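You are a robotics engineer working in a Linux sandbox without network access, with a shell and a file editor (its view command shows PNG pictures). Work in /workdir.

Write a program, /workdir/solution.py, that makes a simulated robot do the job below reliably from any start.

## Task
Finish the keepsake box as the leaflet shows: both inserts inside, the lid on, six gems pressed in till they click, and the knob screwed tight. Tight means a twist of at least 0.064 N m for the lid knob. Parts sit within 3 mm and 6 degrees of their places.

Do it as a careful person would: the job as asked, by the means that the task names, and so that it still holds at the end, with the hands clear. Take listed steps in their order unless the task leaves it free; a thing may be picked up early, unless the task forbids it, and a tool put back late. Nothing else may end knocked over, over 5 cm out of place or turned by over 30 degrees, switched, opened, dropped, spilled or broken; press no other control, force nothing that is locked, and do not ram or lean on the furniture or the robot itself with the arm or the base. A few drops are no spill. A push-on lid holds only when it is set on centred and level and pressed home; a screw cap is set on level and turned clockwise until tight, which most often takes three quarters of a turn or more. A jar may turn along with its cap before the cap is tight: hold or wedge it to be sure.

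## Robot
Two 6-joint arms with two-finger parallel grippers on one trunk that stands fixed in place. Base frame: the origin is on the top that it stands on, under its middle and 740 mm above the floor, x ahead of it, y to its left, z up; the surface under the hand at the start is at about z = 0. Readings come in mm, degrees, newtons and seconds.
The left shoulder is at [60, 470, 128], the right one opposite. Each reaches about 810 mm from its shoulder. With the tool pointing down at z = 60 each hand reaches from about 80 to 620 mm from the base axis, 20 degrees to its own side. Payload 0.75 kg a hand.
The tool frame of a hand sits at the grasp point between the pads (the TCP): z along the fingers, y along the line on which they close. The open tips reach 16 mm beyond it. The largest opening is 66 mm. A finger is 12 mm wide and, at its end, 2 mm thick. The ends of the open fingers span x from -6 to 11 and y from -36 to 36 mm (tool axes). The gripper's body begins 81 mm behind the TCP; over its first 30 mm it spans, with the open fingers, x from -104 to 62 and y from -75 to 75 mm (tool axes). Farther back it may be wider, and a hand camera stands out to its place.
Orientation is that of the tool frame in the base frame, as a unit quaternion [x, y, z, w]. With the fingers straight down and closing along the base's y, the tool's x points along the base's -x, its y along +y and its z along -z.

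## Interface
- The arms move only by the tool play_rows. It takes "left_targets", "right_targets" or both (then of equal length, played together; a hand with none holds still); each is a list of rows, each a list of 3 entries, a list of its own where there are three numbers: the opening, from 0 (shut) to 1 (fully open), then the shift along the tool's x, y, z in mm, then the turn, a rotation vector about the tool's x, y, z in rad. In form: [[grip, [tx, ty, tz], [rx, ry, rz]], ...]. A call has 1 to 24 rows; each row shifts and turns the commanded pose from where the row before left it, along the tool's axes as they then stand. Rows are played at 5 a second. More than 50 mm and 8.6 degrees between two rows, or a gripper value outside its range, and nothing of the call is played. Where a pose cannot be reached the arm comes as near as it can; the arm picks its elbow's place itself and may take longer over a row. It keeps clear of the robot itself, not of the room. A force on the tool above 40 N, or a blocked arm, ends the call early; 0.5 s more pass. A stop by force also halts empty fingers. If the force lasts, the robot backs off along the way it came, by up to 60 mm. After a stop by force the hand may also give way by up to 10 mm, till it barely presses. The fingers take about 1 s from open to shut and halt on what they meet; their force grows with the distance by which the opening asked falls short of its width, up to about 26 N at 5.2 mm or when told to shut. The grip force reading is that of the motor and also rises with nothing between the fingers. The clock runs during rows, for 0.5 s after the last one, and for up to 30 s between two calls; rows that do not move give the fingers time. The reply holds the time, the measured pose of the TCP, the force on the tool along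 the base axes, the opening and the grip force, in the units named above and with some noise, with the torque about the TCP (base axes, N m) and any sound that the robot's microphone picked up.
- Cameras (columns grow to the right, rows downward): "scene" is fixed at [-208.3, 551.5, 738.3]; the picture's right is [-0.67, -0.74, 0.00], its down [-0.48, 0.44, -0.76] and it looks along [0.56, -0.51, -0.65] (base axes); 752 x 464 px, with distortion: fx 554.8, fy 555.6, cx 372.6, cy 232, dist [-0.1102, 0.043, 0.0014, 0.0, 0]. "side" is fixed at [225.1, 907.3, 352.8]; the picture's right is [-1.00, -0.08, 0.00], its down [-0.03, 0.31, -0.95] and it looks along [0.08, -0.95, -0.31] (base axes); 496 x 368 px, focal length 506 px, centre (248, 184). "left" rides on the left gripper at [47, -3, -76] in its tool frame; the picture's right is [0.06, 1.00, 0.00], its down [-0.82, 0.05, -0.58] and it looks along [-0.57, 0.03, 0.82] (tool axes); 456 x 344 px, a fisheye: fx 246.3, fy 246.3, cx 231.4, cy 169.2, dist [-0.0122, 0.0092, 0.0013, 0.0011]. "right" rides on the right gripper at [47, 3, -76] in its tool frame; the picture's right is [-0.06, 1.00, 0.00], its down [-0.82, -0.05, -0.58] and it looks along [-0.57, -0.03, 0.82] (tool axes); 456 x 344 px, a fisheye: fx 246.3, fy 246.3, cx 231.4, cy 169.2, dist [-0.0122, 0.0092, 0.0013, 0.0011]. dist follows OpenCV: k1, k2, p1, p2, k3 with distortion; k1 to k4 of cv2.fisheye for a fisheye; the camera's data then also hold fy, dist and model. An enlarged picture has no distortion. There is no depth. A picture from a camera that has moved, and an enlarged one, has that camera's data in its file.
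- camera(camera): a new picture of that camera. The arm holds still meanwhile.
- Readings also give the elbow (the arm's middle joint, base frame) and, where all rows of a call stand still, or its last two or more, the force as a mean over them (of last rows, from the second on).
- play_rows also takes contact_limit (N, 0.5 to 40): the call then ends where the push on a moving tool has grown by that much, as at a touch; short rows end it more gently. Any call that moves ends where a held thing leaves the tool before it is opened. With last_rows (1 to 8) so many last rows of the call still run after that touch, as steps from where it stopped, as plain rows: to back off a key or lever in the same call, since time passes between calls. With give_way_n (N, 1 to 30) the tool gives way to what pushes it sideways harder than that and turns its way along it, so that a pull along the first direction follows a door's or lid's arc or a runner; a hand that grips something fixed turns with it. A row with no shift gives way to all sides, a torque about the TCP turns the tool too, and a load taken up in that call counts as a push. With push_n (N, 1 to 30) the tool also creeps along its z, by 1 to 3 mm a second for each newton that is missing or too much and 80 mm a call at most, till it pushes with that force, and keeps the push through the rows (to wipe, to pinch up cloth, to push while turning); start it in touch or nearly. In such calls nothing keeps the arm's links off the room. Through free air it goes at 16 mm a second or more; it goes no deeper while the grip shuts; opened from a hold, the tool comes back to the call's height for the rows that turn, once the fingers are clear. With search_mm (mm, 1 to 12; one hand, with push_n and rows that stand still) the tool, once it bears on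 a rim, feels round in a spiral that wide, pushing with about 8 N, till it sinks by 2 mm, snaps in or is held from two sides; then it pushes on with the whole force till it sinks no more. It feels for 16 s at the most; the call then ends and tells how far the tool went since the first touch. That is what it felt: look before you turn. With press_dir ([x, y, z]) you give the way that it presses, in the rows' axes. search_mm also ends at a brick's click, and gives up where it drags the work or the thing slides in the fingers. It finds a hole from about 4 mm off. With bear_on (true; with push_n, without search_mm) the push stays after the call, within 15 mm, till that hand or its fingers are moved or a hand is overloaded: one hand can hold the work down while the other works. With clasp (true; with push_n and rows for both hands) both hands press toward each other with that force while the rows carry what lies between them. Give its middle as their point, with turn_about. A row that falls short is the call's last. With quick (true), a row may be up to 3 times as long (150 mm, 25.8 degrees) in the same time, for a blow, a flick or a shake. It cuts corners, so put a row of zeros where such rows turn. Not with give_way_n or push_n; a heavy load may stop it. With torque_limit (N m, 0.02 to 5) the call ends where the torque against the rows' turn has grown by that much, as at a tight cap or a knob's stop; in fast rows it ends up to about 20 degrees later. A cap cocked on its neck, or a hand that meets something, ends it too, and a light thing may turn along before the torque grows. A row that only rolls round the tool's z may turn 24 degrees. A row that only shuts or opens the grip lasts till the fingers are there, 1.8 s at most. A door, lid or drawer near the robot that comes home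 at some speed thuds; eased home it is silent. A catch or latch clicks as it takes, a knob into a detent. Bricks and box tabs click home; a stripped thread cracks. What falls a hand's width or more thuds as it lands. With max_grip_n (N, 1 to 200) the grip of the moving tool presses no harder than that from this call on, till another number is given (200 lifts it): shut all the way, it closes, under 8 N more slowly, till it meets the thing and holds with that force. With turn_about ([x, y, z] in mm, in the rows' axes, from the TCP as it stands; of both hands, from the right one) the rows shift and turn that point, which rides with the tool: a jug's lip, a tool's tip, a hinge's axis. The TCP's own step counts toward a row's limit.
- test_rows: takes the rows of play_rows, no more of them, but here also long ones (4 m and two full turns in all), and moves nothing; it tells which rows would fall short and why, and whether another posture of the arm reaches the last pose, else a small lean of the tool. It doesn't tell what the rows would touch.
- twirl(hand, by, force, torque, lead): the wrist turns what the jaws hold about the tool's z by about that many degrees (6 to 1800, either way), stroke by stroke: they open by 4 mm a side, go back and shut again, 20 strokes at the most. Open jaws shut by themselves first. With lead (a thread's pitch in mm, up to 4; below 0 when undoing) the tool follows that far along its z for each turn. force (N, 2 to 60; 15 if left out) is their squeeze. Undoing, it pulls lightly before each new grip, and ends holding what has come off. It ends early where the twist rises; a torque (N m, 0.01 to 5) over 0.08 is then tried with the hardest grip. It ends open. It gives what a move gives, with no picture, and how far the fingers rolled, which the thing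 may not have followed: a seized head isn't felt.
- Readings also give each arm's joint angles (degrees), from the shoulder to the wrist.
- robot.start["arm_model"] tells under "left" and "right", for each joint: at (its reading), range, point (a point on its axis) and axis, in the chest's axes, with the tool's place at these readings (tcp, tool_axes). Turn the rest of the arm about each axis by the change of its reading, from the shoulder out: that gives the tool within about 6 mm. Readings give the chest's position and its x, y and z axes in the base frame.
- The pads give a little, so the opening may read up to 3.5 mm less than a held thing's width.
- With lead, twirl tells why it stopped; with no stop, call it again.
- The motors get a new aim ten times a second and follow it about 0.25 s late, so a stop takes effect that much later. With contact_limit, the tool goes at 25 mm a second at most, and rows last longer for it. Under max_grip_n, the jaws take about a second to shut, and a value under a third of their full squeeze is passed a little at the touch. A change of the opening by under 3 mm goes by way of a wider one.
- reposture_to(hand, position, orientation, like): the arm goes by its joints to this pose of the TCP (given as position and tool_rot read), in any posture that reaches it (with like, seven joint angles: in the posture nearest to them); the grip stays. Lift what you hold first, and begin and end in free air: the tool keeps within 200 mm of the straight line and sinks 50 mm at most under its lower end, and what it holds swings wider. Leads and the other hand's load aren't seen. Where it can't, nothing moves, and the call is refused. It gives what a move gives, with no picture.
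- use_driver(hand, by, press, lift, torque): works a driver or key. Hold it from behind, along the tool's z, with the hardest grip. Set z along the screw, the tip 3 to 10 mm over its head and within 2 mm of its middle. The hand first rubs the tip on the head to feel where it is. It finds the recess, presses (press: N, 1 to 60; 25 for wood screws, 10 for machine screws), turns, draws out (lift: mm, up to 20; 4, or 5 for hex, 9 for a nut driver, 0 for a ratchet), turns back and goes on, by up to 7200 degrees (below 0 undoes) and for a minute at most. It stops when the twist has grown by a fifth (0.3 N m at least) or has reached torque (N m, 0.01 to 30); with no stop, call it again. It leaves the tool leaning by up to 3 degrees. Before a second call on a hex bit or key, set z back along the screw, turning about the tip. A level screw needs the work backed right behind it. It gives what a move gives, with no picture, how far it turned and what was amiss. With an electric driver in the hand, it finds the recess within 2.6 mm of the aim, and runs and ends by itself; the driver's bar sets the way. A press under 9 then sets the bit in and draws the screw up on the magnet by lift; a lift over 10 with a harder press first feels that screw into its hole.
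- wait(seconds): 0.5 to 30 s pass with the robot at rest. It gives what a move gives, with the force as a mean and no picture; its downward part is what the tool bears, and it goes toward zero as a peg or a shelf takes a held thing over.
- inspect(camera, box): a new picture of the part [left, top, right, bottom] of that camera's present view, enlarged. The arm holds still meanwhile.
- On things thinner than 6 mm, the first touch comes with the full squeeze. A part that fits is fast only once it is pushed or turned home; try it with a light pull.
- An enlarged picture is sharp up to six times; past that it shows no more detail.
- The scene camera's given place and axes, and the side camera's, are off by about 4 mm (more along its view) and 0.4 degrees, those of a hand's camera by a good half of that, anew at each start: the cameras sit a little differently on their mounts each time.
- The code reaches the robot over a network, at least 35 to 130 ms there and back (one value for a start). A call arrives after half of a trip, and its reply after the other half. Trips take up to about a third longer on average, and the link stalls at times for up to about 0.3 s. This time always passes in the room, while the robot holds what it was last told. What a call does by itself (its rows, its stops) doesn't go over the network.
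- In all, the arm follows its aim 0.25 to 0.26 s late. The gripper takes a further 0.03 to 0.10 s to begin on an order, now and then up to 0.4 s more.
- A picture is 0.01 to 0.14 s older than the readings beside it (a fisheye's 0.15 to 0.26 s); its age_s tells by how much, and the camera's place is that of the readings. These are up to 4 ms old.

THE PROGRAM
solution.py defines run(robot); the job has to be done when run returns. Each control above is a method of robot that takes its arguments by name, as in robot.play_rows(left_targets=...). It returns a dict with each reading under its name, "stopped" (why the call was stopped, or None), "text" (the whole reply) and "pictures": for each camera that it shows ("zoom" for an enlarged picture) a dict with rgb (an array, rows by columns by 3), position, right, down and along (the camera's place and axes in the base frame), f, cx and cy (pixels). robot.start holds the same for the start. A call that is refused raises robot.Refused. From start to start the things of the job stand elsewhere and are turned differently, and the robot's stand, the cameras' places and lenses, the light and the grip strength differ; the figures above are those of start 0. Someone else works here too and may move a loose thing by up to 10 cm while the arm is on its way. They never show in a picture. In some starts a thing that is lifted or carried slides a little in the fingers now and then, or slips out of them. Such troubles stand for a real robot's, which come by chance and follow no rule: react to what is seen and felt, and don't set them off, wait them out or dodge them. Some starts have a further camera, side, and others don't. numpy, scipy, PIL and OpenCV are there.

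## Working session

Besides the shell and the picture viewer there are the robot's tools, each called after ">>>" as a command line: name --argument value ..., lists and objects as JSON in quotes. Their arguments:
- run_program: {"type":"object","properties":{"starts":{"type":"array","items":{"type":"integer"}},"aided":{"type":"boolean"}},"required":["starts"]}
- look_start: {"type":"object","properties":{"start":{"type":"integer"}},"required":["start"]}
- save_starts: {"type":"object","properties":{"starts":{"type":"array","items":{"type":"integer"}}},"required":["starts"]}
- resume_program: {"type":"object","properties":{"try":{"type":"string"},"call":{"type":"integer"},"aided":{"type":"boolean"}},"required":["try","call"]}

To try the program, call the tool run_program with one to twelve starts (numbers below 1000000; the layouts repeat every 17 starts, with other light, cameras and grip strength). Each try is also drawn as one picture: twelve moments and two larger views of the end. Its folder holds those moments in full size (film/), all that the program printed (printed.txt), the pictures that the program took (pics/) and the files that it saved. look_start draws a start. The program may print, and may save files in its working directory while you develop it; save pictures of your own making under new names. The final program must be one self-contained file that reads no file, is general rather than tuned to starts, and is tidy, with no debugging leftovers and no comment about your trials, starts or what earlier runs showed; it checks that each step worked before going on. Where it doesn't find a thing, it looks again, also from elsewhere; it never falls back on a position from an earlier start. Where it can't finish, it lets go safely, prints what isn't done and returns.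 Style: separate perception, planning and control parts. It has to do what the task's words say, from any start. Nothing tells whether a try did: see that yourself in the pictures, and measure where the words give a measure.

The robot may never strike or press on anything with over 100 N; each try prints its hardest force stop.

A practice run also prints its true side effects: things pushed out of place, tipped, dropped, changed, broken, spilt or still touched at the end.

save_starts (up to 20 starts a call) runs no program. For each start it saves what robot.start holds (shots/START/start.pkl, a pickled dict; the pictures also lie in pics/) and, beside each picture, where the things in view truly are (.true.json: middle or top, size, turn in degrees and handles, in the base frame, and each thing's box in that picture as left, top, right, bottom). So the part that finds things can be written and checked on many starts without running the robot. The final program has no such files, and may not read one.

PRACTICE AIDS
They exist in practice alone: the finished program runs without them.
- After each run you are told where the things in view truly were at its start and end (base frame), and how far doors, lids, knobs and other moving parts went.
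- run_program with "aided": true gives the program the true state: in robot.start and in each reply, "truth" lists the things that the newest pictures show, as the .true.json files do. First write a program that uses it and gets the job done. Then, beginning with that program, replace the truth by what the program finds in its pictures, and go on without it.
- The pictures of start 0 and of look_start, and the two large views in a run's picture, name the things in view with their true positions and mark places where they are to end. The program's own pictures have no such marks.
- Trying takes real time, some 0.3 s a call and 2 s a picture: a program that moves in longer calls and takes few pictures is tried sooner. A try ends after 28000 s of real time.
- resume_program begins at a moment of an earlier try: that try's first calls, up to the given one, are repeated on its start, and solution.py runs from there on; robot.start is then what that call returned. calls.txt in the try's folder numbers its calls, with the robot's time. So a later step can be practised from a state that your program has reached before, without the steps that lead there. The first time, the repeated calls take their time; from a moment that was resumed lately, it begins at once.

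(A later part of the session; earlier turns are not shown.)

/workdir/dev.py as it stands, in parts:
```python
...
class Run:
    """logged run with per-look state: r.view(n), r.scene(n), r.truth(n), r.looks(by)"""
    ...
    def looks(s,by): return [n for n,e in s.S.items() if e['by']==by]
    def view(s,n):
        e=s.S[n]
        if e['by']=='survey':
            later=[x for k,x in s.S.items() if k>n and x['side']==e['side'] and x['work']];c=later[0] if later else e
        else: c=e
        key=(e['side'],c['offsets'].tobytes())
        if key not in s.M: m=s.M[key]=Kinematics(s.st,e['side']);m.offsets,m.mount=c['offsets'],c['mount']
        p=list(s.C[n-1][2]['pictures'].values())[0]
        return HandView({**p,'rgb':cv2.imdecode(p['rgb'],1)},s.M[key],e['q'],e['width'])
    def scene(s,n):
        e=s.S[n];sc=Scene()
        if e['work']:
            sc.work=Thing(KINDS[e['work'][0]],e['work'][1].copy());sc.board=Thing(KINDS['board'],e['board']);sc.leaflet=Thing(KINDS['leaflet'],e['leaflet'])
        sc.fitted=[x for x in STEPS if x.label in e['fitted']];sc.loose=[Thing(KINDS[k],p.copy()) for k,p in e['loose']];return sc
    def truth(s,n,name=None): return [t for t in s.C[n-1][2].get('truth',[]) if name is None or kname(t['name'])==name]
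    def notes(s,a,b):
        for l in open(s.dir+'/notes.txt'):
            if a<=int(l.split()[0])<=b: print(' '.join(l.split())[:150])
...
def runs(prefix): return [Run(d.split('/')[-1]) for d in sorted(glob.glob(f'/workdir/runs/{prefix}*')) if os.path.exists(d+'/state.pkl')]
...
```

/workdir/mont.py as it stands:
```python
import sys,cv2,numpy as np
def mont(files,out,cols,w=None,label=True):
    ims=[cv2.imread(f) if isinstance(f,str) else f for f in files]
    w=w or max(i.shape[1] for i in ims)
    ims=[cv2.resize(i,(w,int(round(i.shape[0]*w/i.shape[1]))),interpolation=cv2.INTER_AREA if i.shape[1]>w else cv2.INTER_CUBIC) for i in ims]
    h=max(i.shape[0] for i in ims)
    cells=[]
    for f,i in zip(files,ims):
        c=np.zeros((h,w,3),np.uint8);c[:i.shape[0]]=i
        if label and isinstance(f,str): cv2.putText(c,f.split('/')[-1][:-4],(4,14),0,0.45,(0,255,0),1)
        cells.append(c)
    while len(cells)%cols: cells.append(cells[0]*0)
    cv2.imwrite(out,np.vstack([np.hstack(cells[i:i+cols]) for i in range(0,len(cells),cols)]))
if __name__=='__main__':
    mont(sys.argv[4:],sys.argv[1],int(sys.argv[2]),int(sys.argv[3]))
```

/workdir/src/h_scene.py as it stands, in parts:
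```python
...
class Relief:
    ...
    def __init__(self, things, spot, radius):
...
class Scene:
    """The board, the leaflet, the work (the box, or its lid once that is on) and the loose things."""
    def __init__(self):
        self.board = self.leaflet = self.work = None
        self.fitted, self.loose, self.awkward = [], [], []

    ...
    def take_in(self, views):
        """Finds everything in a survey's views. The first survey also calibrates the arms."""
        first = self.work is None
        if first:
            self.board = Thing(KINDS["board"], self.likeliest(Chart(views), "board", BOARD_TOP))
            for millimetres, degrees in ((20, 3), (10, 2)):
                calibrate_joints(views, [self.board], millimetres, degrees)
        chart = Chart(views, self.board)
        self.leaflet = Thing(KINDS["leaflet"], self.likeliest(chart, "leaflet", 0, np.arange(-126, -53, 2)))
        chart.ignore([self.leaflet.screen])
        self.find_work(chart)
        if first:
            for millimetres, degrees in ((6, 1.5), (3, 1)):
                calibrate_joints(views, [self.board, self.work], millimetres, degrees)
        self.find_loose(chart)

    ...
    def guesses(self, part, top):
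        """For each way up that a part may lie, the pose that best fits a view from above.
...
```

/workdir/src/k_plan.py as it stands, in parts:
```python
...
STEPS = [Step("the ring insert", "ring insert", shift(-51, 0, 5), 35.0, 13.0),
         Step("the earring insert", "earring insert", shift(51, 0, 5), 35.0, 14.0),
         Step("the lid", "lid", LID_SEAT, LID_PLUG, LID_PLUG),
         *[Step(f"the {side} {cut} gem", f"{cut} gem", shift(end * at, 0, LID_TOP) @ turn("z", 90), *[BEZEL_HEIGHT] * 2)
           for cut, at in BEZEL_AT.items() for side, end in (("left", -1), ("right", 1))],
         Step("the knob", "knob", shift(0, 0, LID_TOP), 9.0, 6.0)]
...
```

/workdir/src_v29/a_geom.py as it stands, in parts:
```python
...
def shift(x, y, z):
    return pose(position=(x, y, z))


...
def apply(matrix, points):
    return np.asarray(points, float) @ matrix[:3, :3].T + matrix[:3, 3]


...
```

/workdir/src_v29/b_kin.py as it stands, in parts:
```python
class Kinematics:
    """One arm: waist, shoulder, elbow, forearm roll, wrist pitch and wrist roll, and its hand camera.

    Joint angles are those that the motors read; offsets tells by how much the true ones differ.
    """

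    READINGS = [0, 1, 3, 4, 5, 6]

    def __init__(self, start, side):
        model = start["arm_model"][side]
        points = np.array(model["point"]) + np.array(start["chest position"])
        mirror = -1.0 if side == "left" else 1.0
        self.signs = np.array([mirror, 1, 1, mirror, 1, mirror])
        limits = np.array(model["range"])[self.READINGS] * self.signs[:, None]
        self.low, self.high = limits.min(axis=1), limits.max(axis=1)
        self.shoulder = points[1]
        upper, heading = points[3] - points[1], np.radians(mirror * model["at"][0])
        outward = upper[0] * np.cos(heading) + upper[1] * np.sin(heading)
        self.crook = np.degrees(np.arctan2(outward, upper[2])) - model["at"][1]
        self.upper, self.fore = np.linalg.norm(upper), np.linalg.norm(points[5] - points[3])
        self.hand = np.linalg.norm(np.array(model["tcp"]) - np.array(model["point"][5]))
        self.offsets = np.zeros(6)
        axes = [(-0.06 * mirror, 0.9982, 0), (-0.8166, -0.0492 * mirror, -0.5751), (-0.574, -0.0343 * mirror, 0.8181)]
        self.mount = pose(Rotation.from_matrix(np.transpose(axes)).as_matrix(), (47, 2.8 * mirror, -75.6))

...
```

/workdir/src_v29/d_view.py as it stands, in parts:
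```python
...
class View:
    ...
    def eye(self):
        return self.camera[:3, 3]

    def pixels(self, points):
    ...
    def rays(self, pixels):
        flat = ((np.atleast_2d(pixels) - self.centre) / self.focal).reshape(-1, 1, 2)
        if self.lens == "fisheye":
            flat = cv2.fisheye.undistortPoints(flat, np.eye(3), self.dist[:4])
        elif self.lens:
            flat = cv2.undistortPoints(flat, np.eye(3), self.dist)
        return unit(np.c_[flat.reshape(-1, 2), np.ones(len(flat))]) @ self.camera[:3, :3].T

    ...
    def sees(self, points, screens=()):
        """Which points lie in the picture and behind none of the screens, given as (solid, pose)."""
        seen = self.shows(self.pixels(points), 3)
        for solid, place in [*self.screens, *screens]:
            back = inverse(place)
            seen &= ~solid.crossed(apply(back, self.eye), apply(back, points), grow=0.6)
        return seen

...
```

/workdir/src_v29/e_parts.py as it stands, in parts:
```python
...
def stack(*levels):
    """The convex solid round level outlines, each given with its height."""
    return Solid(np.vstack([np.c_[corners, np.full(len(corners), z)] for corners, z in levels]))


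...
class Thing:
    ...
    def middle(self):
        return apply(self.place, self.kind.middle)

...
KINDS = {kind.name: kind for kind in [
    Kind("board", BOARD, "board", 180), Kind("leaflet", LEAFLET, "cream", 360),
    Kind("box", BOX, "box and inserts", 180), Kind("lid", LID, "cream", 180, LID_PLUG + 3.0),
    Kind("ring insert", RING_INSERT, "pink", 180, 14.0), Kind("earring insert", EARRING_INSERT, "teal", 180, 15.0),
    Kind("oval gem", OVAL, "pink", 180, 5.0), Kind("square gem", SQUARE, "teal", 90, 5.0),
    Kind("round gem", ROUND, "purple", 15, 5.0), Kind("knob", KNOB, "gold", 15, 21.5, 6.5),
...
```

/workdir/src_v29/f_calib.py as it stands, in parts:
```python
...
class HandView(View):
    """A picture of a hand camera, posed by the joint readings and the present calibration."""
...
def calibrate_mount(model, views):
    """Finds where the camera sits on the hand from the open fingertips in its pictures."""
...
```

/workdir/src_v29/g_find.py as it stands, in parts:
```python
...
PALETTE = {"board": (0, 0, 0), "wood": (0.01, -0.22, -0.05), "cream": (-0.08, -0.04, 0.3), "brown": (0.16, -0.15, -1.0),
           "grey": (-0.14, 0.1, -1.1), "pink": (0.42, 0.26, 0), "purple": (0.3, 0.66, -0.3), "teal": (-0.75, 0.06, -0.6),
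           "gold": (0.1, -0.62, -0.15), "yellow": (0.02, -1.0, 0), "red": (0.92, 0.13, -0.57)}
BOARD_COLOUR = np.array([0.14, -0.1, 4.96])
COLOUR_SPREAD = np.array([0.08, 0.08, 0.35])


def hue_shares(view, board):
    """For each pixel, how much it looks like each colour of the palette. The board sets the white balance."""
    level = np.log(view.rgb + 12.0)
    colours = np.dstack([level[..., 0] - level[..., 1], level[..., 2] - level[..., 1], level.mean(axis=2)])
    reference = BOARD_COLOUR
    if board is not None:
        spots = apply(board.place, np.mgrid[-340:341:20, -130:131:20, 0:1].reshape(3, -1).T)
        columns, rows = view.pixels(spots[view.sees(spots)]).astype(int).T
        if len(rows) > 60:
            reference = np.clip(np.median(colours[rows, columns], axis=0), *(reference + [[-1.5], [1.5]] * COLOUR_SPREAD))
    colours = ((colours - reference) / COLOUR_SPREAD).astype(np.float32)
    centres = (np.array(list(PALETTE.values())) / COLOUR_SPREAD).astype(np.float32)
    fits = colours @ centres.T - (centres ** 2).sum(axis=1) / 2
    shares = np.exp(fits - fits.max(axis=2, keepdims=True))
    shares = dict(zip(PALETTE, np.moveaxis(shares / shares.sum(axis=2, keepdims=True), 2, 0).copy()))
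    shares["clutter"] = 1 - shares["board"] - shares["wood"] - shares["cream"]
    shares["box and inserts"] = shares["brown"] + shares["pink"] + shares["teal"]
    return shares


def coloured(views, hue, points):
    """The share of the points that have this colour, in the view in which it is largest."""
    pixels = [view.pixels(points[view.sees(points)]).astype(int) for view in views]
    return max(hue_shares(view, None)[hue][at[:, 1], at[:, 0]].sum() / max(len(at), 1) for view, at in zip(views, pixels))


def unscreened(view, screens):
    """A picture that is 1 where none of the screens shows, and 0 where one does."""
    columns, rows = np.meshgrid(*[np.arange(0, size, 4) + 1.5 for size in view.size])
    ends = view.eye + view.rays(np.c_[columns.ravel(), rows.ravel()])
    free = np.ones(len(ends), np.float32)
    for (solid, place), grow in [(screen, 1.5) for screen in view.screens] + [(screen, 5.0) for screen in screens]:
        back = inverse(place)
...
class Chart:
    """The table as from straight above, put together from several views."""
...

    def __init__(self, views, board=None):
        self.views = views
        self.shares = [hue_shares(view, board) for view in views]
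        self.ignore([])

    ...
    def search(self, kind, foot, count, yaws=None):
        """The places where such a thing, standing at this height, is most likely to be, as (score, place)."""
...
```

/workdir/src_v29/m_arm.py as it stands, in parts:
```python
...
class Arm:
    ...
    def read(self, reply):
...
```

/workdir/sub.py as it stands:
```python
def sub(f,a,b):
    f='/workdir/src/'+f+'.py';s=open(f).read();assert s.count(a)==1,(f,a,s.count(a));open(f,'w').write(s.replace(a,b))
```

```bash
cd /workdir && cat src/f_calib.py && cat t107.py && cat rec.py | head -80 && grep -n "weights\|hue\|TINT\|tint" src/e_parts.py | head -50
```

```text
# ======================================================================================
# Perception: where the hands and their cameras truly are
# ======================================================================================

OFFSET_SPREAD = np.array([0.8, 0.8, 1.0, 1.5, 2.5, 3.0])
JOINT_PLAY = np.array([0.1, 0.1, 0.1, 0.15, 0.15, 0.2])


class HandView(View):
    """A picture of a hand camera, posed by the joint readings and the present calibration."""

    def __init__(self, picture, model, q, width):
        super().__init__(picture)
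        self.picture, self.model, self.q, self.width = picture, model, q, width
        self.refresh()

    def refresh(self):
        self.tool = self.model.tool(self.q)
        self.camera = self.tool @ self.model.mount
        self.screens = fingers(self.tool, self.width)


def calibrate_mount(model, views):
    """Finds where the camera sits on the hand from the open fingertips in its pictures."""
    tips = Fingertips(np.mean([view.width for view in views]))
    fit = fit_outline([View(view.picture, model.mount) for view in views], tips, np.eye(4), [3, 3, 3, 0.1, 0.1, 0.1])
    if fit.support > 0.5:
        model.mount = inverse(fit.place) @ model.mount
    for view in views:
        view.refresh()


def calibrate_joints(views, landmarks, millimetres, degrees):
    """Refines the joint offsets, and the level landmarks' x, y and turn, so that all views agree on them.

    The views may be off by about so many millimetres and degrees beforehand.
    """
    models = list(dict.fromkeys(view.model for view in views))
    first = 6 * len(models)
    stiffness = np.diag(1 / np.r_[np.tile(OFFSET_SPREAD, len(models)), np.tile([50, 50, 0.2], len(landmarks))] ** 2)
    sightings = []
    for view in views:
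        for k, landmark in enumerate(landmarks):
            spread = [millimetres, millimetres, millimetres / 2, degrees, degrees, degrees]
            fit = fit_outline([view], landmark.shape, landmark.place, spread)
            if fit.support > 0.5 and fit.count > 40:
                jacobian = view.model.jacobian(view.q, landmark.place[:3, 3])
                effect = np.zeros((6, len(stiffness)))
                effect[:, 6 * models.index(view.model) + np.arange(6)] = -jacobian
                effect[[0, 1, 5], first + 3 * k + np.arange(3)] = 1
                play = (jacobian * JOINT_PLAY ** 2) @ jacobian.T
                weight = np.linalg.solve(np.eye(6) + fit.information @ play / 3, fit.information / 3)
                sightings.append((effect, weight, difference(fit.place, landmark.place)))
    drift = -np.r_[np.ravel([model.offsets for model in models]), np.zeros(3 * len(landmarks))]
    step = np.zeros(len(stiffness))
    for patience in (1e6, 200, 50, 25, 25):
        information, pull = stiffness.copy(), stiffness @ drift
        for effect, weight, seen in sightings:
            error = seen - effect @ step
            trusted = effect.T @ weight / (1 + error @ weight @ error / patience)
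            information += trusted @ effect
            pull += trusted @ seen
        step = np.linalg.solve(information, pull)
    for model, change in zip(models, step[:first].reshape(-1, 6)):
        model.offsets = model.offsets + change
    for landmark, (x, y, angle) in zip(landmarks, step[first:].reshape(-1, 3)):
        landmark.place = nudged(landmark.place, np.array([x, y, 0, 0, 0, angle]))
    for view in views:
        view.refresh()
from dev import *
out={}
for r in runs('02[14568]')+runs('030'):
    sc=r.scene(max(r.S));rows={'left':[],'right':[]}
    for n in r.looks('survey')[:10]:
        v=r.view(n);level=np.log(v.rgb+12.0)
        c=np.dstack([level[...,0]-level[...,1],level[...,2]-level[...,1],level.mean(axis=2)])
        spots=apply(sc.board.place,np.mgrid[-340:341:20,-130:131:20,0:1].reshape(3,-1).T)
        x,y=v.pixels(spots[v.sees(spots)]).astype(int).T
        if len(y)>60: rows[r.S[n]['side']].append(np.median(c[y,x],axis=0))
    out[r.name]={k:np.array(v) for k,v in rows.items()}
pickle.dump(out,open('casts.pkl','wb'))
M=np.array([[np.median(v[s],0) for s in('left','right')] for v in out.values()]);N=list(out)
print(len(M),'mean',M.mean((0,1)),'sd',M.std((0,1)),'min',M.min((0,1)),'max',M.max((0,1)))
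print('left-right sd',(M[:,0]-M[:,1]).std(0),'within sd',np.mean([v[s].std(0) for v in out.values() for s in v],0))
for i in np.argsort(M[:,:,1].min(1))[:6]: print(N[i],M[i,0],M[i,1])
for i in np.argsort(M[:,:,1].max(1))[-2:]: print(N[i],M[i,0],M[i,1])


import pickle
NOTES = []
def note(*a):
    NOTES.append((len(CALLS), ' '.join(np.array2string(x, precision=2, suppress_small=True) if isinstance(x, np.ndarray) else (f'{x:.2f}' if isinstance(x, float) else str(x)) for x in a)))
CALLS = []
def d6(a,b):
    d=difference(a,b);d[3:]=np.degrees(d[3:]);return d
class Recorder:
    def __init__(s, robot):
        s._r = robot; s.start = robot.start; s.Refused = robot.Refused
    def __getattr__(s, name):
        def call(**kw):
            try: r = getattr(s._r, name)(**kw)
            except s._r.Refused as e:
                CALLS.append((name, kw, 'REFUSED ' + str(e))); raise
            c = dict(r); c['pictures'] = {k: {**p, 'rgb': cv2.imencode('.png', p['rgb'])[1]} for k, p in r.get('pictures', {}).items()} if name in ('camera', 'inspect') else {}
            CALLS.append((name, kw, c)); return r
        return call
_run = run
def run(robot):
    try: _run(Recorder(robot))
    finally:
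        pickle.dump((robot.start, CALLS), open('log.pkl', 'wb'))
        pickle.dump(STATE, open('state.pkl', 'wb'))
        open('notes.txt', 'w').write(''.join(f'{n} {t}\n' for n, t in NOTES))
STATE, WORKERS = {}, []
_look, _init = Arm.look, Worker.__init__
def init2(s, r): _init(s, r); WORKERS.append(s)
def look2(s, *a, **k):
    import sys
    v = _look(s, *a, **k); sc = WORKERS[-1].scene
    STATE[len(CALLS)] = dict(side=s.side,q=s.q.copy(),width=s.width,offsets=s.model.offsets.copy(),mount=s.model.mount.copy(),by=sys._getframe(1).f_code.co_name,
          work=sc.work and (sc.work.kind.name,sc.work.place.copy()),board=sc.board and sc.board.place.copy(),leaflet=sc.leaflet and sc.leaflet.place.copy(),fitted=[x.label for x in sc.fitted],
          loose=[(t.kind.name,t.place.copy()) for t in sc.loose],load=s.load and (s.load.part.kind.name,s.load.hold.copy()))
    return v
Arm.look, Worker.__init__ = look2, init2
_seated = Scene.seated
def seated2(s, step, views, *a):
    v = _seated(s, step, views, *a)
    T = [t for t in CALLS[-1][2].get('truth', []) if t['name'].endswith(step.kind.name)]
    if T:
        seat = s.work.place @ step.seat
        t = min(T, key=lambda t: np.linalg.norm(np.array(t['centre'])[:2] - seat[:2, 3]))
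        note('SEATED?', step.label, v, t['centre'], t['tilt'], t['yaw'])
    return v
Scene.seated = seated2
211:    def __init__(self, name, shape, hue, period, pinch=0.0, beyond=0.0):
212:        self.name, self.shape, self.hue, self.period, self.pinch, self.beyond = name, shape, hue, period, pinch, beyond
```

```bash
cd /workdir && sed -n 1,273p src/e_parts.py | grep -v "^$" | cut -c1-140 | head -260; grep -n "def look" -A28 src/m_arm.py
```

```text
# ======================================================================================
# Perception: the parts. Each has its origin in the middle of its foot, x along its length
# ======================================================================================
BROWN, DARK, CREAM, MAUVE = (0.7, -0.1, -0.6), (-0.1, -0.2, -0.3), (-0.5, 0.9, 0.2), (0.0, -0.8, 0.8)
GOLD, PINK, TEAL, PURPLE = (0.4, 0.3, -0.7), (0.7, -1.0, 0.3), (-0.7, 0.4, 0.3), (0.1, -0.9, 0.7)
class Shape:
    """A part as a union of convex solids of one colour. tops: its outlines from above with their heights, in layers."""
    def __init__(self, solids, colour, spacing=0.0):
        self.solids, self.colour, self.spacing = solids, colour, spacing
        self.vertices = np.vstack([solid.vertices for solid in solids])
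        self.tops = [(solid.vertices[:, :2], solid.vertices[:, 2].max()) for solid in solids]
    def contours(self, eye, spacing):
        points, directions = [], []
        for solid in self.solids:
            rim, along = solid.outline(eye, spacing)
            free = np.ones(len(rim), bool)
            for other in self.solids:
                if other is not solid:
                    free &= ~other.crossed(eye, rim, grow=-0.05, beyond=True)
            points.append(rim[free])
            directions.append(along[free])
        return [(np.vstack(points), np.vstack(directions), self.colour)]
def flat_outline(corners, height, spacing):
    """Points round a level polygon (corners anticlockwise from above), clockwise in a picture."""
    corners = np.asarray(corners, float)[::-1]
    return along_polygon(np.c_[corners, np.full(len(corners), height)], corners, spacing)
def rectangle(x, y):
    return [(x[0], y[0]), (x[1], y[0]), (x[1], y[1]), (x[0], y[1])]
class Tray(Shape):
    """A cuboid that is open on top, where its inside looks darker than its rim."""
    def __init__(self, size, wall, colour, dividers):
        x, y = size[0] / 2, size[1] / 2
        super().__init__([block((-x, x), (-y, y), (0, size[2]))], colour, 2.0)
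        self.mouth, self.height = rectangle((wall - x, x - wall), (wall - y, y - wall)), size[2]
        self.walls = [block(*ranges, (0, size[2])) for side in (-1, 1) for ranges in (
            ((side * (x - wall), side * x), (-y, y)), ((-x, x), (side * (y - wall), side * y)))]
        self.tops += [(self.mouth, wall)] + [(rectangle(span, (wall - y, y - wall)), top) for span, top in dividers]
    def contours(self, eye, spacing):
        mouth = [(*flat_outline(self.mouth, self.height, spacing), DARK)]
        return super().contours(eye, spacing) + mouth * int(eye[2] > self.height)
def ellipse(x, y, count=32):
    angles = np.arange(count) * 2 * np.pi / count
    return np.c_[x * np.cos(angles), y * np.sin(angles)]
def octagon(half, cut):
    near = half - cut
    return np.array([(half, -near), (half, near), (near, half), (-near, half),
                     (-half, near), (-half, -near), (-near, -half), (near, -half)])
def stack(*levels):
    """The convex solid round level outlines, each given with its height."""
    return Solid(np.vstack([np.c_[corners, np.full(len(corners), z)] for corners, z in levels]))
def inside(corners, points):
    sides = np.roll(corners, -1, axis=0) - corners
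    reach = points[:, None] - corners
    return (sides[:, 0] * reach[..., 1] - sides[:, 1] * reach[..., 0] >= 0).all(axis=1)
class Bezel(Shape):
    """A gold ring on the lid with a chamfered mouth; grown(d) is its outline, d mm outside the bore."""
    def __init__(self, grown, at, foot, height, wall, chamfer):
        top = foot + height
        super().__init__([stack((grown(wall) + at, foot), (grown(wall) + at, top))], GOLD)
        self.bore = [(grown(0) + at, foot), (grown(0) + at, top - chamfer), (grown(chamfer) + at, top)]
        self.tops += [(grown(chamfer / 2) + at, foot)]
    def contours(self, eye, spacing):
        points, directions = [], []
        for corners, z in self.bore:
            rim, along = flat_outline(corners, z, spacing)
            seen = np.ones(len(rim), bool)
            for other, level in self.bore:
                if level != z:
                    seen &= inside(other, (eye + (rim - eye) * (level - eye[2]) / (z - eye[2]))[:, :2])
            points.append(rim[seen])
            directions.append(along[seen])
        return super().contours(eye, spacing) + [(np.vstack(points), np.vstack(directions), -np.array(GOLD))]
class Group:
    """Shapes that belong together; each may hide the outline of the others."""
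    def __init__(self, base, fittings, spacing):
        self.base, self.fittings, self.spacing = base, fittings, spacing
        self.solids = [solid for shape in [base] + fittings for solid in shape.solids]
        self.vertices = np.vstack([solid.vertices for solid in self.solids])
        self.tops = [top for shape in [base] + fittings for top in shape.tops]
    def contours(self, eye, spacing):
        result = []
        for shape in [self.base] + self.fittings:
            for points, directions, colour in shape.contours(eye, max(spacing, shape.spacing)):
                free = np.ones(len(points), bool)
                for other in self.fittings:
                    if other is not shape:
                        free &= ~other.solids[0].crossed(eye, points, grow=0.5, beyond=True)
                result.append((points[free], directions[free], colour))
        return result
def dome(x, y):
    """A gem with an upright elliptic wall and a rounded crown."""
    crown = [(ellipse(x * np.cos(t), y * np.cos(t)), 8.8 + 4.1 * np.sin(t)) for t in np.radians([0, 20, 40, 60, 80])]
    return stack((ellipse(x - 0.5, y - 0.5), 0), (ellipse(x, y), 0.5), *crown)
class SquareGem(Shape):
    """Seen along its axis, its walls mirror what is round them, and the end that faces the eye stands out."""
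    def __init__(self, colour):
        foot, shoulder, table = (octagon(7.8, 1.9), 0), (octagon(7.8, 1.9), 8.8), (octagon(4.9, 1.4), 13)
        super().__init__([stack(foot, shoulder, table)], colour)
        self.ends = stack(foot, (foot[0], 0.1)), stack(shoulder, table)
    def contours(self, eye, spacing):
        end = [(*self.ends[int(eye[2] > 0)].outline(eye, spacing), self.colour)]
        return super().contours(eye, spacing) + end * int(abs(unit(eye)[2]) > 0.75)
def lid_shape():
    top, foot, bevel = LID_TOP, LID_PLUG, 0.5
    full, small = rectangle((-105, 105), (-29, 29)), rectangle((bevel - 105, 105 - bevel), (bevel - 29, 29 - bevel))
    slab = Shape([stack((small, foot), (full, foot + bevel), (full, top - bevel), (small, top))], CREAM, 2.5)
    bores = {"oval": lambda d: ellipse(8.55 + d, 14.1 + d), "square": lambda d: octagon(8.37 + d, 2.35 + 0.586 * d),
             "round": lambda d: ellipse(8 + d, 8 + d)}
    return Group(slab, [Bezel(bore, np.array([end * BEZEL_AT[cut], 0]), top, BEZEL_HEIGHT, 1.8, 1.2)
                        for cut, bore in bores.items() for end in (-1, 1)], 1.0)
def ring_insert_shape():
    levels = [(0, 0, 0), (0, 0, 10), (0.85, 1, 20), (4.4, 4.4, 24)]
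    return Shape([stack(*[(rectangle((x - 48, 48 - x), (y - 23, 23 - y)), z) for x, y, z in levels])], PINK, 1.5)
def knob_shape():
    def lathed(*profile):
        return stack(*[(ellipse(r, r), z) for r, z in profile])
    return Shape([lathed((7.7, 0), (6.2, 11.6)), lathed((6.8, 11.6), (11.6, 18), (11.6, 25), (8.8, 29))], GOLD)
def finger(*levels):
    """The finger on the +y side of a shut hand, from its half widths, and y, at heights above its tip."""
    return Solid(apply(TIPS, [(x * side, y, -back) for side in (-1, 1) for x, y, back in levels]))
class Fingertips(Shape):
    """The ends of both fingers at an opening, in the tool frame."""
    def __init__(self, width):
        end = finger((5.2, 0, 0), (5.2, 1.3, 0), (15.2, 3, 30), (12.8, 11.4, 30)).vertices + [0, width / 2, 0]
        super().__init__([Solid(end * [1, side, 1]) for side in (-1, 1)], DARK)
    def contours(self, eye, spacing):
        return [(points[points[:, 2] > -5], along[points[:, 2] > -5], colour)
                for points, along, colour in super().contours(eye, spacing)]
TIPS = shift(3, 0, 16)
FINGER = finger((5.2, 0, 0), (5.2, 1.6, 0), (15.2, 1.5, 30), (13.2, 11.4, 30), (29, 4, 72), (25, 27, 72))
LID_PLUG, LID_TOP, BEZEL_HEIGHT = 6.0, 14.7, 3.75
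BEZEL_AT = {"oval": 36.2, "square": 62.3, "round": 87.4}
BOARD = Shape([block((-355, 355), (-145, 145), (-0.1, 0))], MAUVE, 6.0)
BOARD_TOP, BOARD_HALF = 8.0, np.array([360.0, 150.0])
BOARD_SLAB = block((-360, 360), (-150, 150), (-BOARD_TOP, 0))
BOX = Tray((210, 58, 40), 5.0, BROWN, [((-2, 2), 30)])
LID = lid_shape()
RING_INSERT = ring_insert_shape()
EARRING_INSERT = Tray((96, 46, 22), 2.8, TEAL, [((-17, -15), 20), ((15, 17), 20)])
OVAL = Shape([dome(13.5, 8)], PINK)
SQUARE = SquareGem(TEAL)
ROUND = Shape([dome(7.3, 7.3)], PURPLE)
KNOB = knob_shape()
LEAFLET = Shape([stack((rectangle((-210, 210), (0, 195)), 0), (rectangle((-210, 210), (139, 145)), 265))], CREAM)
def fingers(tool, width):
    return [(FINGER, tool @ TIPS @ turn("z", angle) @ shift(0, width / 2, 0) @ inverse(TIPS)) for angle in (0, 180)]
class Kind:
    """A sort of thing. period: the turn that leaves it alike.
    It is held at the height pinch above its foot, with the fingertips reaching so far beyond that.
    A fit of its outline with less support than least, or than least_clear in a clear view, is taken for something else.
    """
    LEAST = {"lid": (0.52, 0.52), "earring insert": (0.4, 0.6)}
    def __init__(self, name, shape, hue, period, pinch=0.0, beyond=0.0):
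        self.name, self.shape, self.hue, self.period, self.pinch, self.beyond = name, shape, hue, period, pinch, beyond
        underside = shape.vertices[shape.vertices[:, 2] < shape.vertices[:, 2].min() + 0.01]
        self.hull = Solid(np.vstack([shape.vertices, underside * [1, 1, 0]]))
        self.low, self.high = self.hull.vertices.min(axis=0), self.hull.vertices.max(axis=0)
        self.size, self.middle = self.high - self.low, (self.low + self.high) / 2
        self.small = bool(self.size[0] < 40)
        self.least, self.least_clear = self.LEAST.get(name, (0.22, 0.35) if self.small else (0.4, 0.4))
    def rim(self, place):
        """Points all round the thing, low down."""
        corners = np.array(rectangle((self.low[0], self.high[0]), (self.low[1], self.high[1])))
        return apply(place, along_polygon(np.c_[corners, np.full(4, 5.0)], corners, 6.0)[0])
    def radii(self, ways):
        """How far it is from the middle to the surface in each of these directions."""
        rates = np.maximum(ways @ self.hull.planes[:, :3].T, 1e-9)
        return (-(self.hull.planes @ np.r_[self.middle, 1]) / rates).min(axis=1)
    @cached_property
    def skin(self):
        """Points on the thing's surface, taken from its middle: of a large one, on its underside and low on its sides."""
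        if self.small:
            ways = unit(np.random.default_rng(0).normal(size=(300, 3)))
            return np.vstack([ways * self.radii(ways)[:, None], self.hull.vertices - self.middle])
        layers = [(5.5, 0), (2.5, LID_PLUG), (0, LID_PLUG)] if self.name == "lid" else [(0, 0), (0, 7), (0, 14)]
        grids = [np.meshgrid(*[np.linspace(-half, half, int(half / 1.6)) for half in self.high[:2] - inset], z)
                 for inset, z in layers]
        return np.vstack([np.stack(grid, -1).reshape(-1, 3) for grid in grids]) - self.middle
    def turns(self):
        return [turn("z", angle) for angle in range(0, 360, self.period)]
    def laid(self, attitude, spot):
        """The pose in this attitude with the middle over a spot, and the lowest point as high as that spot."""
        lowest = apply(attitude, self.hull.vertices)[:, 2].min()
        return shift(*(spot - np.r_[apply(attitude, self.middle)[:2], lowest])) @ attitude
class Thing:
    def __init__(self, kind, place):
        self.kind, self.shape, self.place = kind, kind.shape, place
    @property
    def points(self):
        return apply(self.place, self.kind.hull.vertices)
    @property
    def middle(self):
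        return apply(self.place, self.kind.middle)
    @property
    def screen(self):
        return self.kind.hull, self.place
KINDS = {kind.name: kind for kind in [
    Kind("board", BOARD, "board", 180), Kind("leaflet", LEAFLET, "cream", 360),
    Kind("box", BOX, "box and inserts", 180), Kind("lid", LID, "cream", 180, LID_PLUG + 3.0),
    Kind("ring insert", RING_INSERT, "pink", 180, 14.0), Kind("earring insert", EARRING_INSERT, "teal", 180, 15.0),
    Kind("oval gem", OVAL, "pink", 180, 5.0), Kind("square gem", SQUARE, "teal", 90, 5.0),
    Kind("round gem", ROUND, "purple", 15, 5.0), Kind("knob", KNOB, "gold", 15, 21.5, 6.5),
    Kind("spare yellow gem", OVAL, "yellow", 180), Kind("spare red gem", SQUARE, "red", 90)]}
226:    def look(self, points=None):
227-        """A picture from the hand: all of it, or enlarged to these points and 20 mm round them."""
228-        if points is None:
229-            reply = self.call(self.robot.camera, camera=self.side)
230-        else:
231-            self.lens.camera = self.tool @ self.model.mount
232-            pixels, pad = self.lens.pixels(points), 20 * self.lens.scale(np.mean(points, axis=0))
233-            low = np.clip(pixels.min(axis=0) - pad, 0, self.lens.size - 40)
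234-            box = np.r_[low, np.clip(pixels.max(axis=0) + pad, low + 40, self.lens.size)]
235-            reply = self.call(self.robot.inspect, camera=self.side, box=box.astype(int).tolist())
236-        return HandView(reply["pictures"][self.side if points is None else "zoom"], self.model, self.q, self.width)
```

```bash
cd /workdir && export OMP_NUM_THREADS=1 && cat > t108.py <<'E'
from dev import *
def log_colours(rgb):
    level=np.log(rgb+12.0)
    return np.stack([level[...,0]-level[...,1],level[...,2]-level[...,1],level.mean(axis=-1)],axis=-1)
def est(views):
    colours=np.vstack([log_colours(v.rgb[2::4,2::4]).reshape(-1,3) for v in views])
    cell=COLOUR_SPREAD/8;low=BOARD_COLOUR-64*cell*[1,1,0.4]
    n=np.array([128,128,52])
    counts,_=np.histogramdd((colours-low)/cell,n,[(0,k) for k in n])
    dens=ndimage.gaussian_filter(counts,3)
    both=dens*ndimage.shift(dens,-np.array(PALETTE['wood'])/cell,order=1)
    return low+(np.array(np.unravel_index(both.argmax(),both.shape))+.5)*cell
E=[];W=[]
for r in runs('02[468]')+runs('030'):
    sc=r.scene(max(r.S));V={'left':[],'right':[]}
    first=[n for n in r.looks('survey') if r.S[n]['work'] is None][:10]
    for n in first: V[r.S[n]['side']].append(r.view(n))
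    for s,vs in V.items():
        B=[];T=[]
        for v in vs:
            c=log_colours(v.rgb)
            spots=apply(sc.board.place,np.mgrid[-340:341:20,-130:131:20,0:1].reshape(3,-1).T)
            x,y=v.pixels(spots[v.sees(spots)]).astype(int).T;B.append(c[y,x])
            g=np.mgrid[-460:461:20,-250:251:20,-8:-7].reshape(3,-1).T;g=g[(abs(g[:,0])>375)|(abs(g[:,1])>165)]
            spots=apply(sc.board.place,g)
            x,y=v.pixels(spots[v.sees(spots)]).astype(int).T;T.append(c[y,x])
        b=np.median(np.vstack(B),0);t=np.median(np.vstack(T),0);e=est(vs)
        E.append(e-b);W.append(t-b)
        if abs(e-b)[:2].max()>0.025 or '030' in r.name: print(r.name,s,len(vs),b,e-b,t-b)
E=np.array(E);W=np.array(W);print(len(E),E.mean(0),E.std(0),abs(E).max(0));print('wood',W.mean(0),W.std(0),W.min(0),W.max(0))
E
time python3 t108.py
```

```text
028_start190 left 5 [ 0.15 -0.07  4.78] [-0.02  0.03  0.17] [ 0.01 -0.17  0.1 ]
030_start238 left 5 [ 0.11 -0.09  4.91] [0.01 0.01 0.09] [ 0.02 -0.19  0.09]
030_start238 right 5 [ 0.36 -0.23  5.05] [ 0.    0.   -0.01] [ 0.02 -0.22 -0.02]
030_start242 left 5 [ 0.26 -0.18  4.71] [0.01 0.01 0.15] [ 0.02 -0.2   0.16]
030_start242 right 5 [ 0.17 -0.12  4.79] [-0.    0.01 -0.06] [ 0.01 -0.2   0.01]
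030_start243 left 5 [ 0.27 -0.2   4.81] [0.01 0.   0.06] [ 0.02 -0.19  0.07]
030_start243 right 5 [ 0.14 -0.12  4.92] [ 0.   -0.01 -0.01] [ 0.03 -0.22 -0.02]
70 [0.   0.   0.04] [0.01 0.01 0.08] [0.02 0.03 0.33]
wood [ 0.02 -0.2   0.03] [0.01 0.02 0.08] [-0.02 -0.23 -0.14] [ 0.03 -0.15  0.23]
real	0m17.062s
user	0m12.930s
sys	0m3.167s
```

```bash
cd /workdir && export OMP_NUM_THREADS=1 && cat > e9.py <<'E'
from sub import sub
s=open('src/g_find.py').read()
a=s.index('BOARD_COLOUR = ');b=s.index('    centres = ')
sub('g_find',s[a:b],'''COLOUR_SPREAD = np.array([0.08, 0.08, 0.35])


def log_colours(rgb):
    level = np.log(rgb + 12.0)
    return np.stack([level[..., 0] - level[..., 1], level[..., 2] - level[..., 1], level.mean(axis=-1)], axis=-1)


def guess_board_colour(views):
    """The first of the commonest pair of colours in the views that differ as the board and the table's wood do."""
    colours = np.vstack([log_colours(view.rgb[::4, ::4]).reshape(-1, 3) for view in views])
    cell, low, cells = COLOUR_SPREAD / 8, np.array([-0.6, -0.9, 3.5]), (140, 140, 48)
    counts = np.histogramdd((colours - low) / cell, cells, [(0, count) for count in cells])[0]
    density = ndimage.gaussian_filter(counts, 3)
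    pairs = density * ndimage.shift(density, -np.array(PALETTE["wood"]) / cell, order=1)
    return low + cell * (np.array(np.unravel_index(pairs.argmax(), cells)) + 0.5)


def calibrate_colours(views, board=None):
    """Sets each camera's white balance by the colour that it gives the board, which needn't have been found yet."""
    for model in dict.fromkeys(view.model for view in views):
        own = [view for view in views if view.model is model]
        if board is None:
            model.balance = guess_board_colour(own)
            continue
        spots = apply(board.place, np.mgrid[-340:341:20, -130:131:20, 0:1].reshape(3, -1).T)
        samples = np.vstack([view.colours(view.pixels(spots)[None])[0, view.sees(spots)] for view in own])
        if len(samples) > 150:
            model.balance = np.median(log_colours(samples), axis=0)


def hue_shares(view):
    """For each pixel, how much it looks like each colour of the palette."""
    colours = ((log_colours(view.rgb) - view.model.balance) / COLOUR_SPREAD).astype(np.float32)
''')
sub('g_find','hue_shares(view, None)','hue_shares(view)')
sub('g_find','''    def __init__(self, views, board=None):
        self.views = views
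        self.shares = [hue_shares(view, board) for view in views]''','''    def __init__(self, views):
        self.views = views
        self.shares = [hue_shares(view) for view in views]''')
sub('h_scene','''        if first:
            self.board = Thing(''','''        if first:
            calibrate_colours(views)
            self.board = Thing(''')
sub('h_scene','''        chart = Chart(views, self.board)
''','''            calibrate_colours(views, self.board)
        chart = Chart(views)
''')
sub('h_scene','The first survey also calibrates the arms.','The first survey also calibrates the arms and their cameras.')
sub('b_kin','''    Joint angles are those that the motors read; offsets tells by how much the true ones differ.
''','''    Joint angles are those that the motors read; offsets tells by how much the true ones differ.
    mount is the camera's pose in the tool frame, and balance the colour that it gives the board.
''')
sub('b_kin','''        self.offsets = np.zeros(6)
''','''        self.offsets, self.balance = np.zeros(6), None
''')
E
python3 e9.py && sed -n '/def take_in/,/find_loose(chart)/p' src/h_scene.py && python3 - <<'E'
s=open('/workdir/dev.py').read()
s=s.replace("""m.offsets,m.mount=c['offsets'],c['mount']
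        p=""","""m.offsets,m.mount=c['offsets'],c['mount'];m.balance=s.balance(e['side'],m)
        p=""")
s=s.replace("""    def scene(s,n):""","""    def raw(s,n,m):
        e=s.S[n];p=list(s.C[n-1][2]['pictures'].values())[0]
        return HandView({**p,'rgb':cv2.imdecode(p['rgb'],1)},m,e['q'],e['width'])
    def balance(s,side,m):
        B=s.__dict__.setdefault('B',{})
        if side not in B:
            c=[x for x in s.S.values() if x['side']==side and x['work']];k=Kinematics(s.st,side)
            if c: k.offsets,k.mount=c[0]['offsets'],c[0]['mount']
            vs=[s.raw(n,k) for n in s.looks('survey') if s.S[n]['work'] is None and s.S[n]['side']==side][:5]
            calibrate_colours(vs)
            b=[x['board'] for x in s.S.values() if x['work']]
            if b: calibrate_colours(vs,Thing(KINDS['board'],b[0]))
            B[side]=k.balance
        return B[side]
    def scene(s,n):""")
open('/workdir/dev.py','w').write(s)
E
grep -l "take_in" t*.py | tail -3; for s in 238 242 243; do grep -n "SETBACK" runs/030_start$s/notes.txt | head -8; done
```

```text
    def take_in(self, views):
        """Finds everything in a survey's views. The first survey also calibrates the arms and their cameras."""
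        first = self.work is None
        if first:
            calibrate_colours(views)
            self.board = Thing(KINDS["board"], self.likeliest(Chart(views), "board", BOARD_TOP))
            for millimetres, degrees in ((20, 3), (10, 2)):
                calibrate_joints(views, [self.board], millimetres, degrees)
            calibrate_colours(views, self.board)
        chart = Chart(views)
        self.leaflet = Thing(KINDS["leaflet"], self.likeliest(chart, "leaflet", 0, np.arange(-126, -53, 2)))
        chart.ignore([self.leaflet.screen])
        self.find_work(chart)
        if first:
            for millimetres, degrees in ((6, 1.5), (3, 1)):
                calibrate_joints(views, [self.board, self.work], millimetres, degrees)
        self.find_loose(chart)
t36.py
t45.py
t53.py
277:485 SETBACK the knob what was taken for the knob is something else, or lies upside down
284:521 SETBACK the knob the knob isn't where it was
291:555 SETBACK the knob the knob isn't where it was
298:589 SETBACK the knob the knob isn't where it was
305:625 SETBACK the knob the knob isn't where it was
312:659 SETBACK the knob the knob isn't where it was
319:692 SETBACK the knob the knob isn't where it was
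64:116 SETBACK the lid the lid isn't where it was
78:149 SETBACK the lid the lid isn't where it was
92:180 SETBACK the lid the lid isn't where it was
106:210 SETBACK the lid the lid isn't where it was
120:243 SETBACK the lid the lid isn't where it was
134:274 SETBACK the lid the lid isn't where it was
148:304 SETBACK the lid the lid isn't where it was
66:113 SETBACK the lid the lid isn't where it was
80:146 SETBACK the lid the lid isn't where it was
93:178 SETBACK the lid the lid isn't where it was
107:209 SETBACK the lid the lid isn't where it was
121:240 SETBACK the lid the lid isn't where it was
135:271 SETBACK the lid the lid isn't where it was
149:302 SETBACK the lid the lid isn't where it was
```

```bash
cd /workdir && export OMP_NUM_THREADS=1 && cat > t109.py <<'E'
# first survey under synthetic casts: python3 t109.py RUN gains...
from dev import *
def recast(rgb,g): return np.clip(rgb*np.array(g,np.float32),0,255)
G=eval(sys.argv[2]) if len(sys.argv)>2 else [(1,1,1)]
for r in runs(sys.argv[1]):
    first=[n for n in r.looks('survey') if r.S[n]['work'] is None][:10]
    T=[t for n in first for t in r.truth(n)]
    ref=r.scene([n for n in r.S if r.S[n]['work']][0])
    for g in G:
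        M={s:Kinematics(r.st,s) for s in('left','right')};V=[]
        for n in first:
            v=r.raw(n,M[r.S[n]['side']]);v.rgb=recast(v.rgb,g);v.picture['rgb']=v.rgb;V.append(v)
        for s in M: calibrate_mount(M[s],[v for v in V if v.model is M[s]])
        sc=Scene();F=[]
        import dev
        dev.note=lambda *a: F.append(a)
        try: sc.take_in(V)
        except Setback as e: print(r.name,g,'SETBACK',e);continue
        bad=[]
        for t in ref.loose:
            d=min([np.linalg.norm((t.middle-x.middle)[:2]) for x in sc.loose if x.kind is t.kind],default=999)
            if d>6: bad.append((t.kind.name,round(d)))
        sco={}
        for a in F:
            if a[0]=='found': sco[a[1]]=min(sco.get(a[1],9),a[2])
        print(r.name,g,M['left'].balance,M['right'].balance,'box',np.round(np.linalg.norm((sc.work.place-ref.work.place)[:2,3]),1),bad,' '.join(f'{k[:3]}{v:.2f}' for k,v in sorted(sco.items())))
E
time python3 t109.py 030 ; time python3 t109.py 028_start19
```

```text
030_start238 (1, 1, 1) [ 0.11 -0.09  4.91] [ 0.36 -0.23  5.05] box 0.5 [] ear0.87 kno0.76 lid0.54 ova0.79 rin0.94 rou0.68 spa0.84 spa0.56 squ0.91
030_start242 (1, 1, 1) [ 0.26 -0.18  4.71] [ 0.17 -0.12  4.79] box 0.7 [] ear0.85 kno0.93 lid0.49 ova0.93 rin0.92 rou0.69 spa0.89 spa0.62 squ0.93
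030_start243 (1, 1, 1) [ 0.27 -0.2   4.81] [ 0.14 -0.12  4.92] box 0.0 [] ear0.90 kno0.79 lid0.52 ova0.91 rin0.90 rou0.71 spa0.86 spa0.56 squ0.42
028_start190 (1, 1, 1) [ 0.15 -0.07  4.78] [ 0.2 -0.1  4.7] box 2.2 [] ear0.85 kno0.91 lid0.54 ova0.97 rin0.89 rou0.69 spa0.90 spa0.60 squ0.54
028_start192 (1, 1, 1) [ 0.18 -0.08  4.97] [ 0.18 -0.11  4.84] box 0.5 [] ear0.90 kno0.76 lid0.57 ova0.91 rin0.88 rou0.75 spa0.87 spa0.54 squ0.64
028_start193 (1, 1, 1) [ 0.17 -0.09  4.98] [ 0.11 -0.07  5.18] box 0.1 [] ear0.85 kno0.53 lid0.56 ova0.55 rin0.93 rou0.84 spa0.83 spa0.45 squ0.90
028_start194 (1, 1, 1) [ 0.13 -0.08  5.09] [ 0.09 -0.05  5.18] box 0.3 [] ear0.80 kno0.84 lid0.50 ova0.84 rin0.89 rou0.79 spa0.80 spa0.50 squ0.89
028_start197 (1, 1, 1) [ 0.15 -0.07  5.11] [ 0.14 -0.1   5.1 ] box 0.0 [] ear0.81 kno0.87 lid0.52 ova0.85 rin0.93 rou0.71 spa0.85 spa0.53 squ0.92
028_start199 (1, 1, 1) [ 0.16 -0.06  5.  ] [ 0.16 -0.11  5.27] box 0.2 [] ear0.83 kno0.84 lid0.50 ova0.90 rin0.89 rou0.83 spa0.87 spa0.60 squ0.95
real	0m41.577s
user	0m39.952s
sys	0m1.693s

real	1m27.101s
user	1m24.726s
sys	0m2.819s
```

```bash
cd /workdir && export OMP_NUM_THREADS=1 && cat > t110.py <<'E'
# top looks of examine: colour search score and guesses
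from dev import *
G=eval(sys.argv[2]) if len(sys.argv)>2 else None
for r in runs(sys.argv[1]):
    out=[]
    lines=[l.split() for l in open(r.dir+'/notes.txt')]
    ex=r.looks('examine');prev=-9
    for n in ex:
        v=r.view(n)
        if v.camera[2,2]>-0.85: continue
        sc=r.scene(n)
        mid=v.eye+v.rays(v.size/2)[0]*(v.eye[2]-15)/-v.rays(v.size/2)[0][2]
        todo=[x for x in STEPS if x.label not in r.S[n]['fitted']]
        c=[t for t in sc.loose if t.kind is todo[0].kind]
        if not c: continue
        part=min(c,key=lambda t:np.linalg.norm((t.middle-mid)[:2]))
        f=Chart([v]).search(part.kind,part.place[2,3],3)
        s=max([x for x,p in f if np.linalg.norm(p[:2,3]-part.middle[:2])<30],default=0)
        try: g=max(x.support for x in sc.guesses(part,v))
        except Setback as e: g=-1
        out.append(f'{part.kind.name[:3]} {s:.2f}/{g:.2f}')
    print(r.name,' '.join(out))
E
time python3 t110.py 030
```

```text
030_start238 
030_start242 
030_start243 
real	0m1.786s
user	0m1.489s
sys	0m0.182s
```

```bash
cd /workdir && export OMP_NUM_THREADS=1 && sed -i 's/if v.camera\[2,2\]>-0.85: continue/if v.rays(v.size\/2)[0][2]>-0.8: continue/' t110.py && python3 -c "
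from dev import *
r=Run('030_start242')
for n in r.looks('examine')[:8]:
    v=r.view(n);print(n,v.camera[2,2],v.rays(v.size/2),v.eye)
" && time python3 t110.py 030
```

```text
27 -0.8061944773910663 [[ 0.23 -0.04 -0.97]] [233.   338.41 191.19]
70 -0.8190002902174984 [[ 0.23  0.   -0.97]] [ 362.83 -389.71  188.78]
116 -0.8092337543696279 [[ 0.17 -0.15 -0.98]] [217.88 185.21 247.35]
149 -0.8167060571840853 [[ 0.11 -0.24 -0.96]] [248.46 201.47 241.12]
180 -0.8167212762940986 [[-0.09 -0.25 -0.96]] [282.77 201.72 245.03]
210 -0.8135414037521176 [[ 0.15 -0.1  -0.98]] [210.55 169.64 241.39]
243 -0.8142331044295573 [[ 0.11 -0.24 -0.96]] [249.42 200.3  241.89]
274 -0.8142920016080655 [[-0.1  -0.25 -0.96]] [283.64 201.57 244.3 ]
030_start238 rin 0.98/0.77 ear 0.87/0.89 lid 0.50/0.84 ova 0.94/0.67 ova 0.78/0.60 ova 0.84/0.61 squ 0.97/0.87 squ 0.99/0.91 squ 0.99/0.90 rou 0.86/0.60 rou 0.87/0.59 kno 0.70/0.59 kno 0.67/0.63 kno 0.63/0.58 kno 0.65/0.62 kno 0.68/0.63 kno 0.64/0.59 kno 0.67/0.62
030_start242 rin 0.95/0.71 ear 0.89/0.93 lid 0.44/0.95 lid 0.49/0.94 lid 0.46/0.92 lid 0.45/0.94 lid 0.49/0.93 lid 0.44/0.92 lid 0.42/0.95
030_start243 rin 0.91/0.78 ear 0.75/0.78 lid 0.53/0.88 lid 0.52/0.91 lid 0.54/0.91 lid 0.53/0.89 lid 0.51/0.90 lid 0.53/0.91 lid 0.53/0.89
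real	1m28.644s
user	1m26.708s
sys	0m0.969s
```

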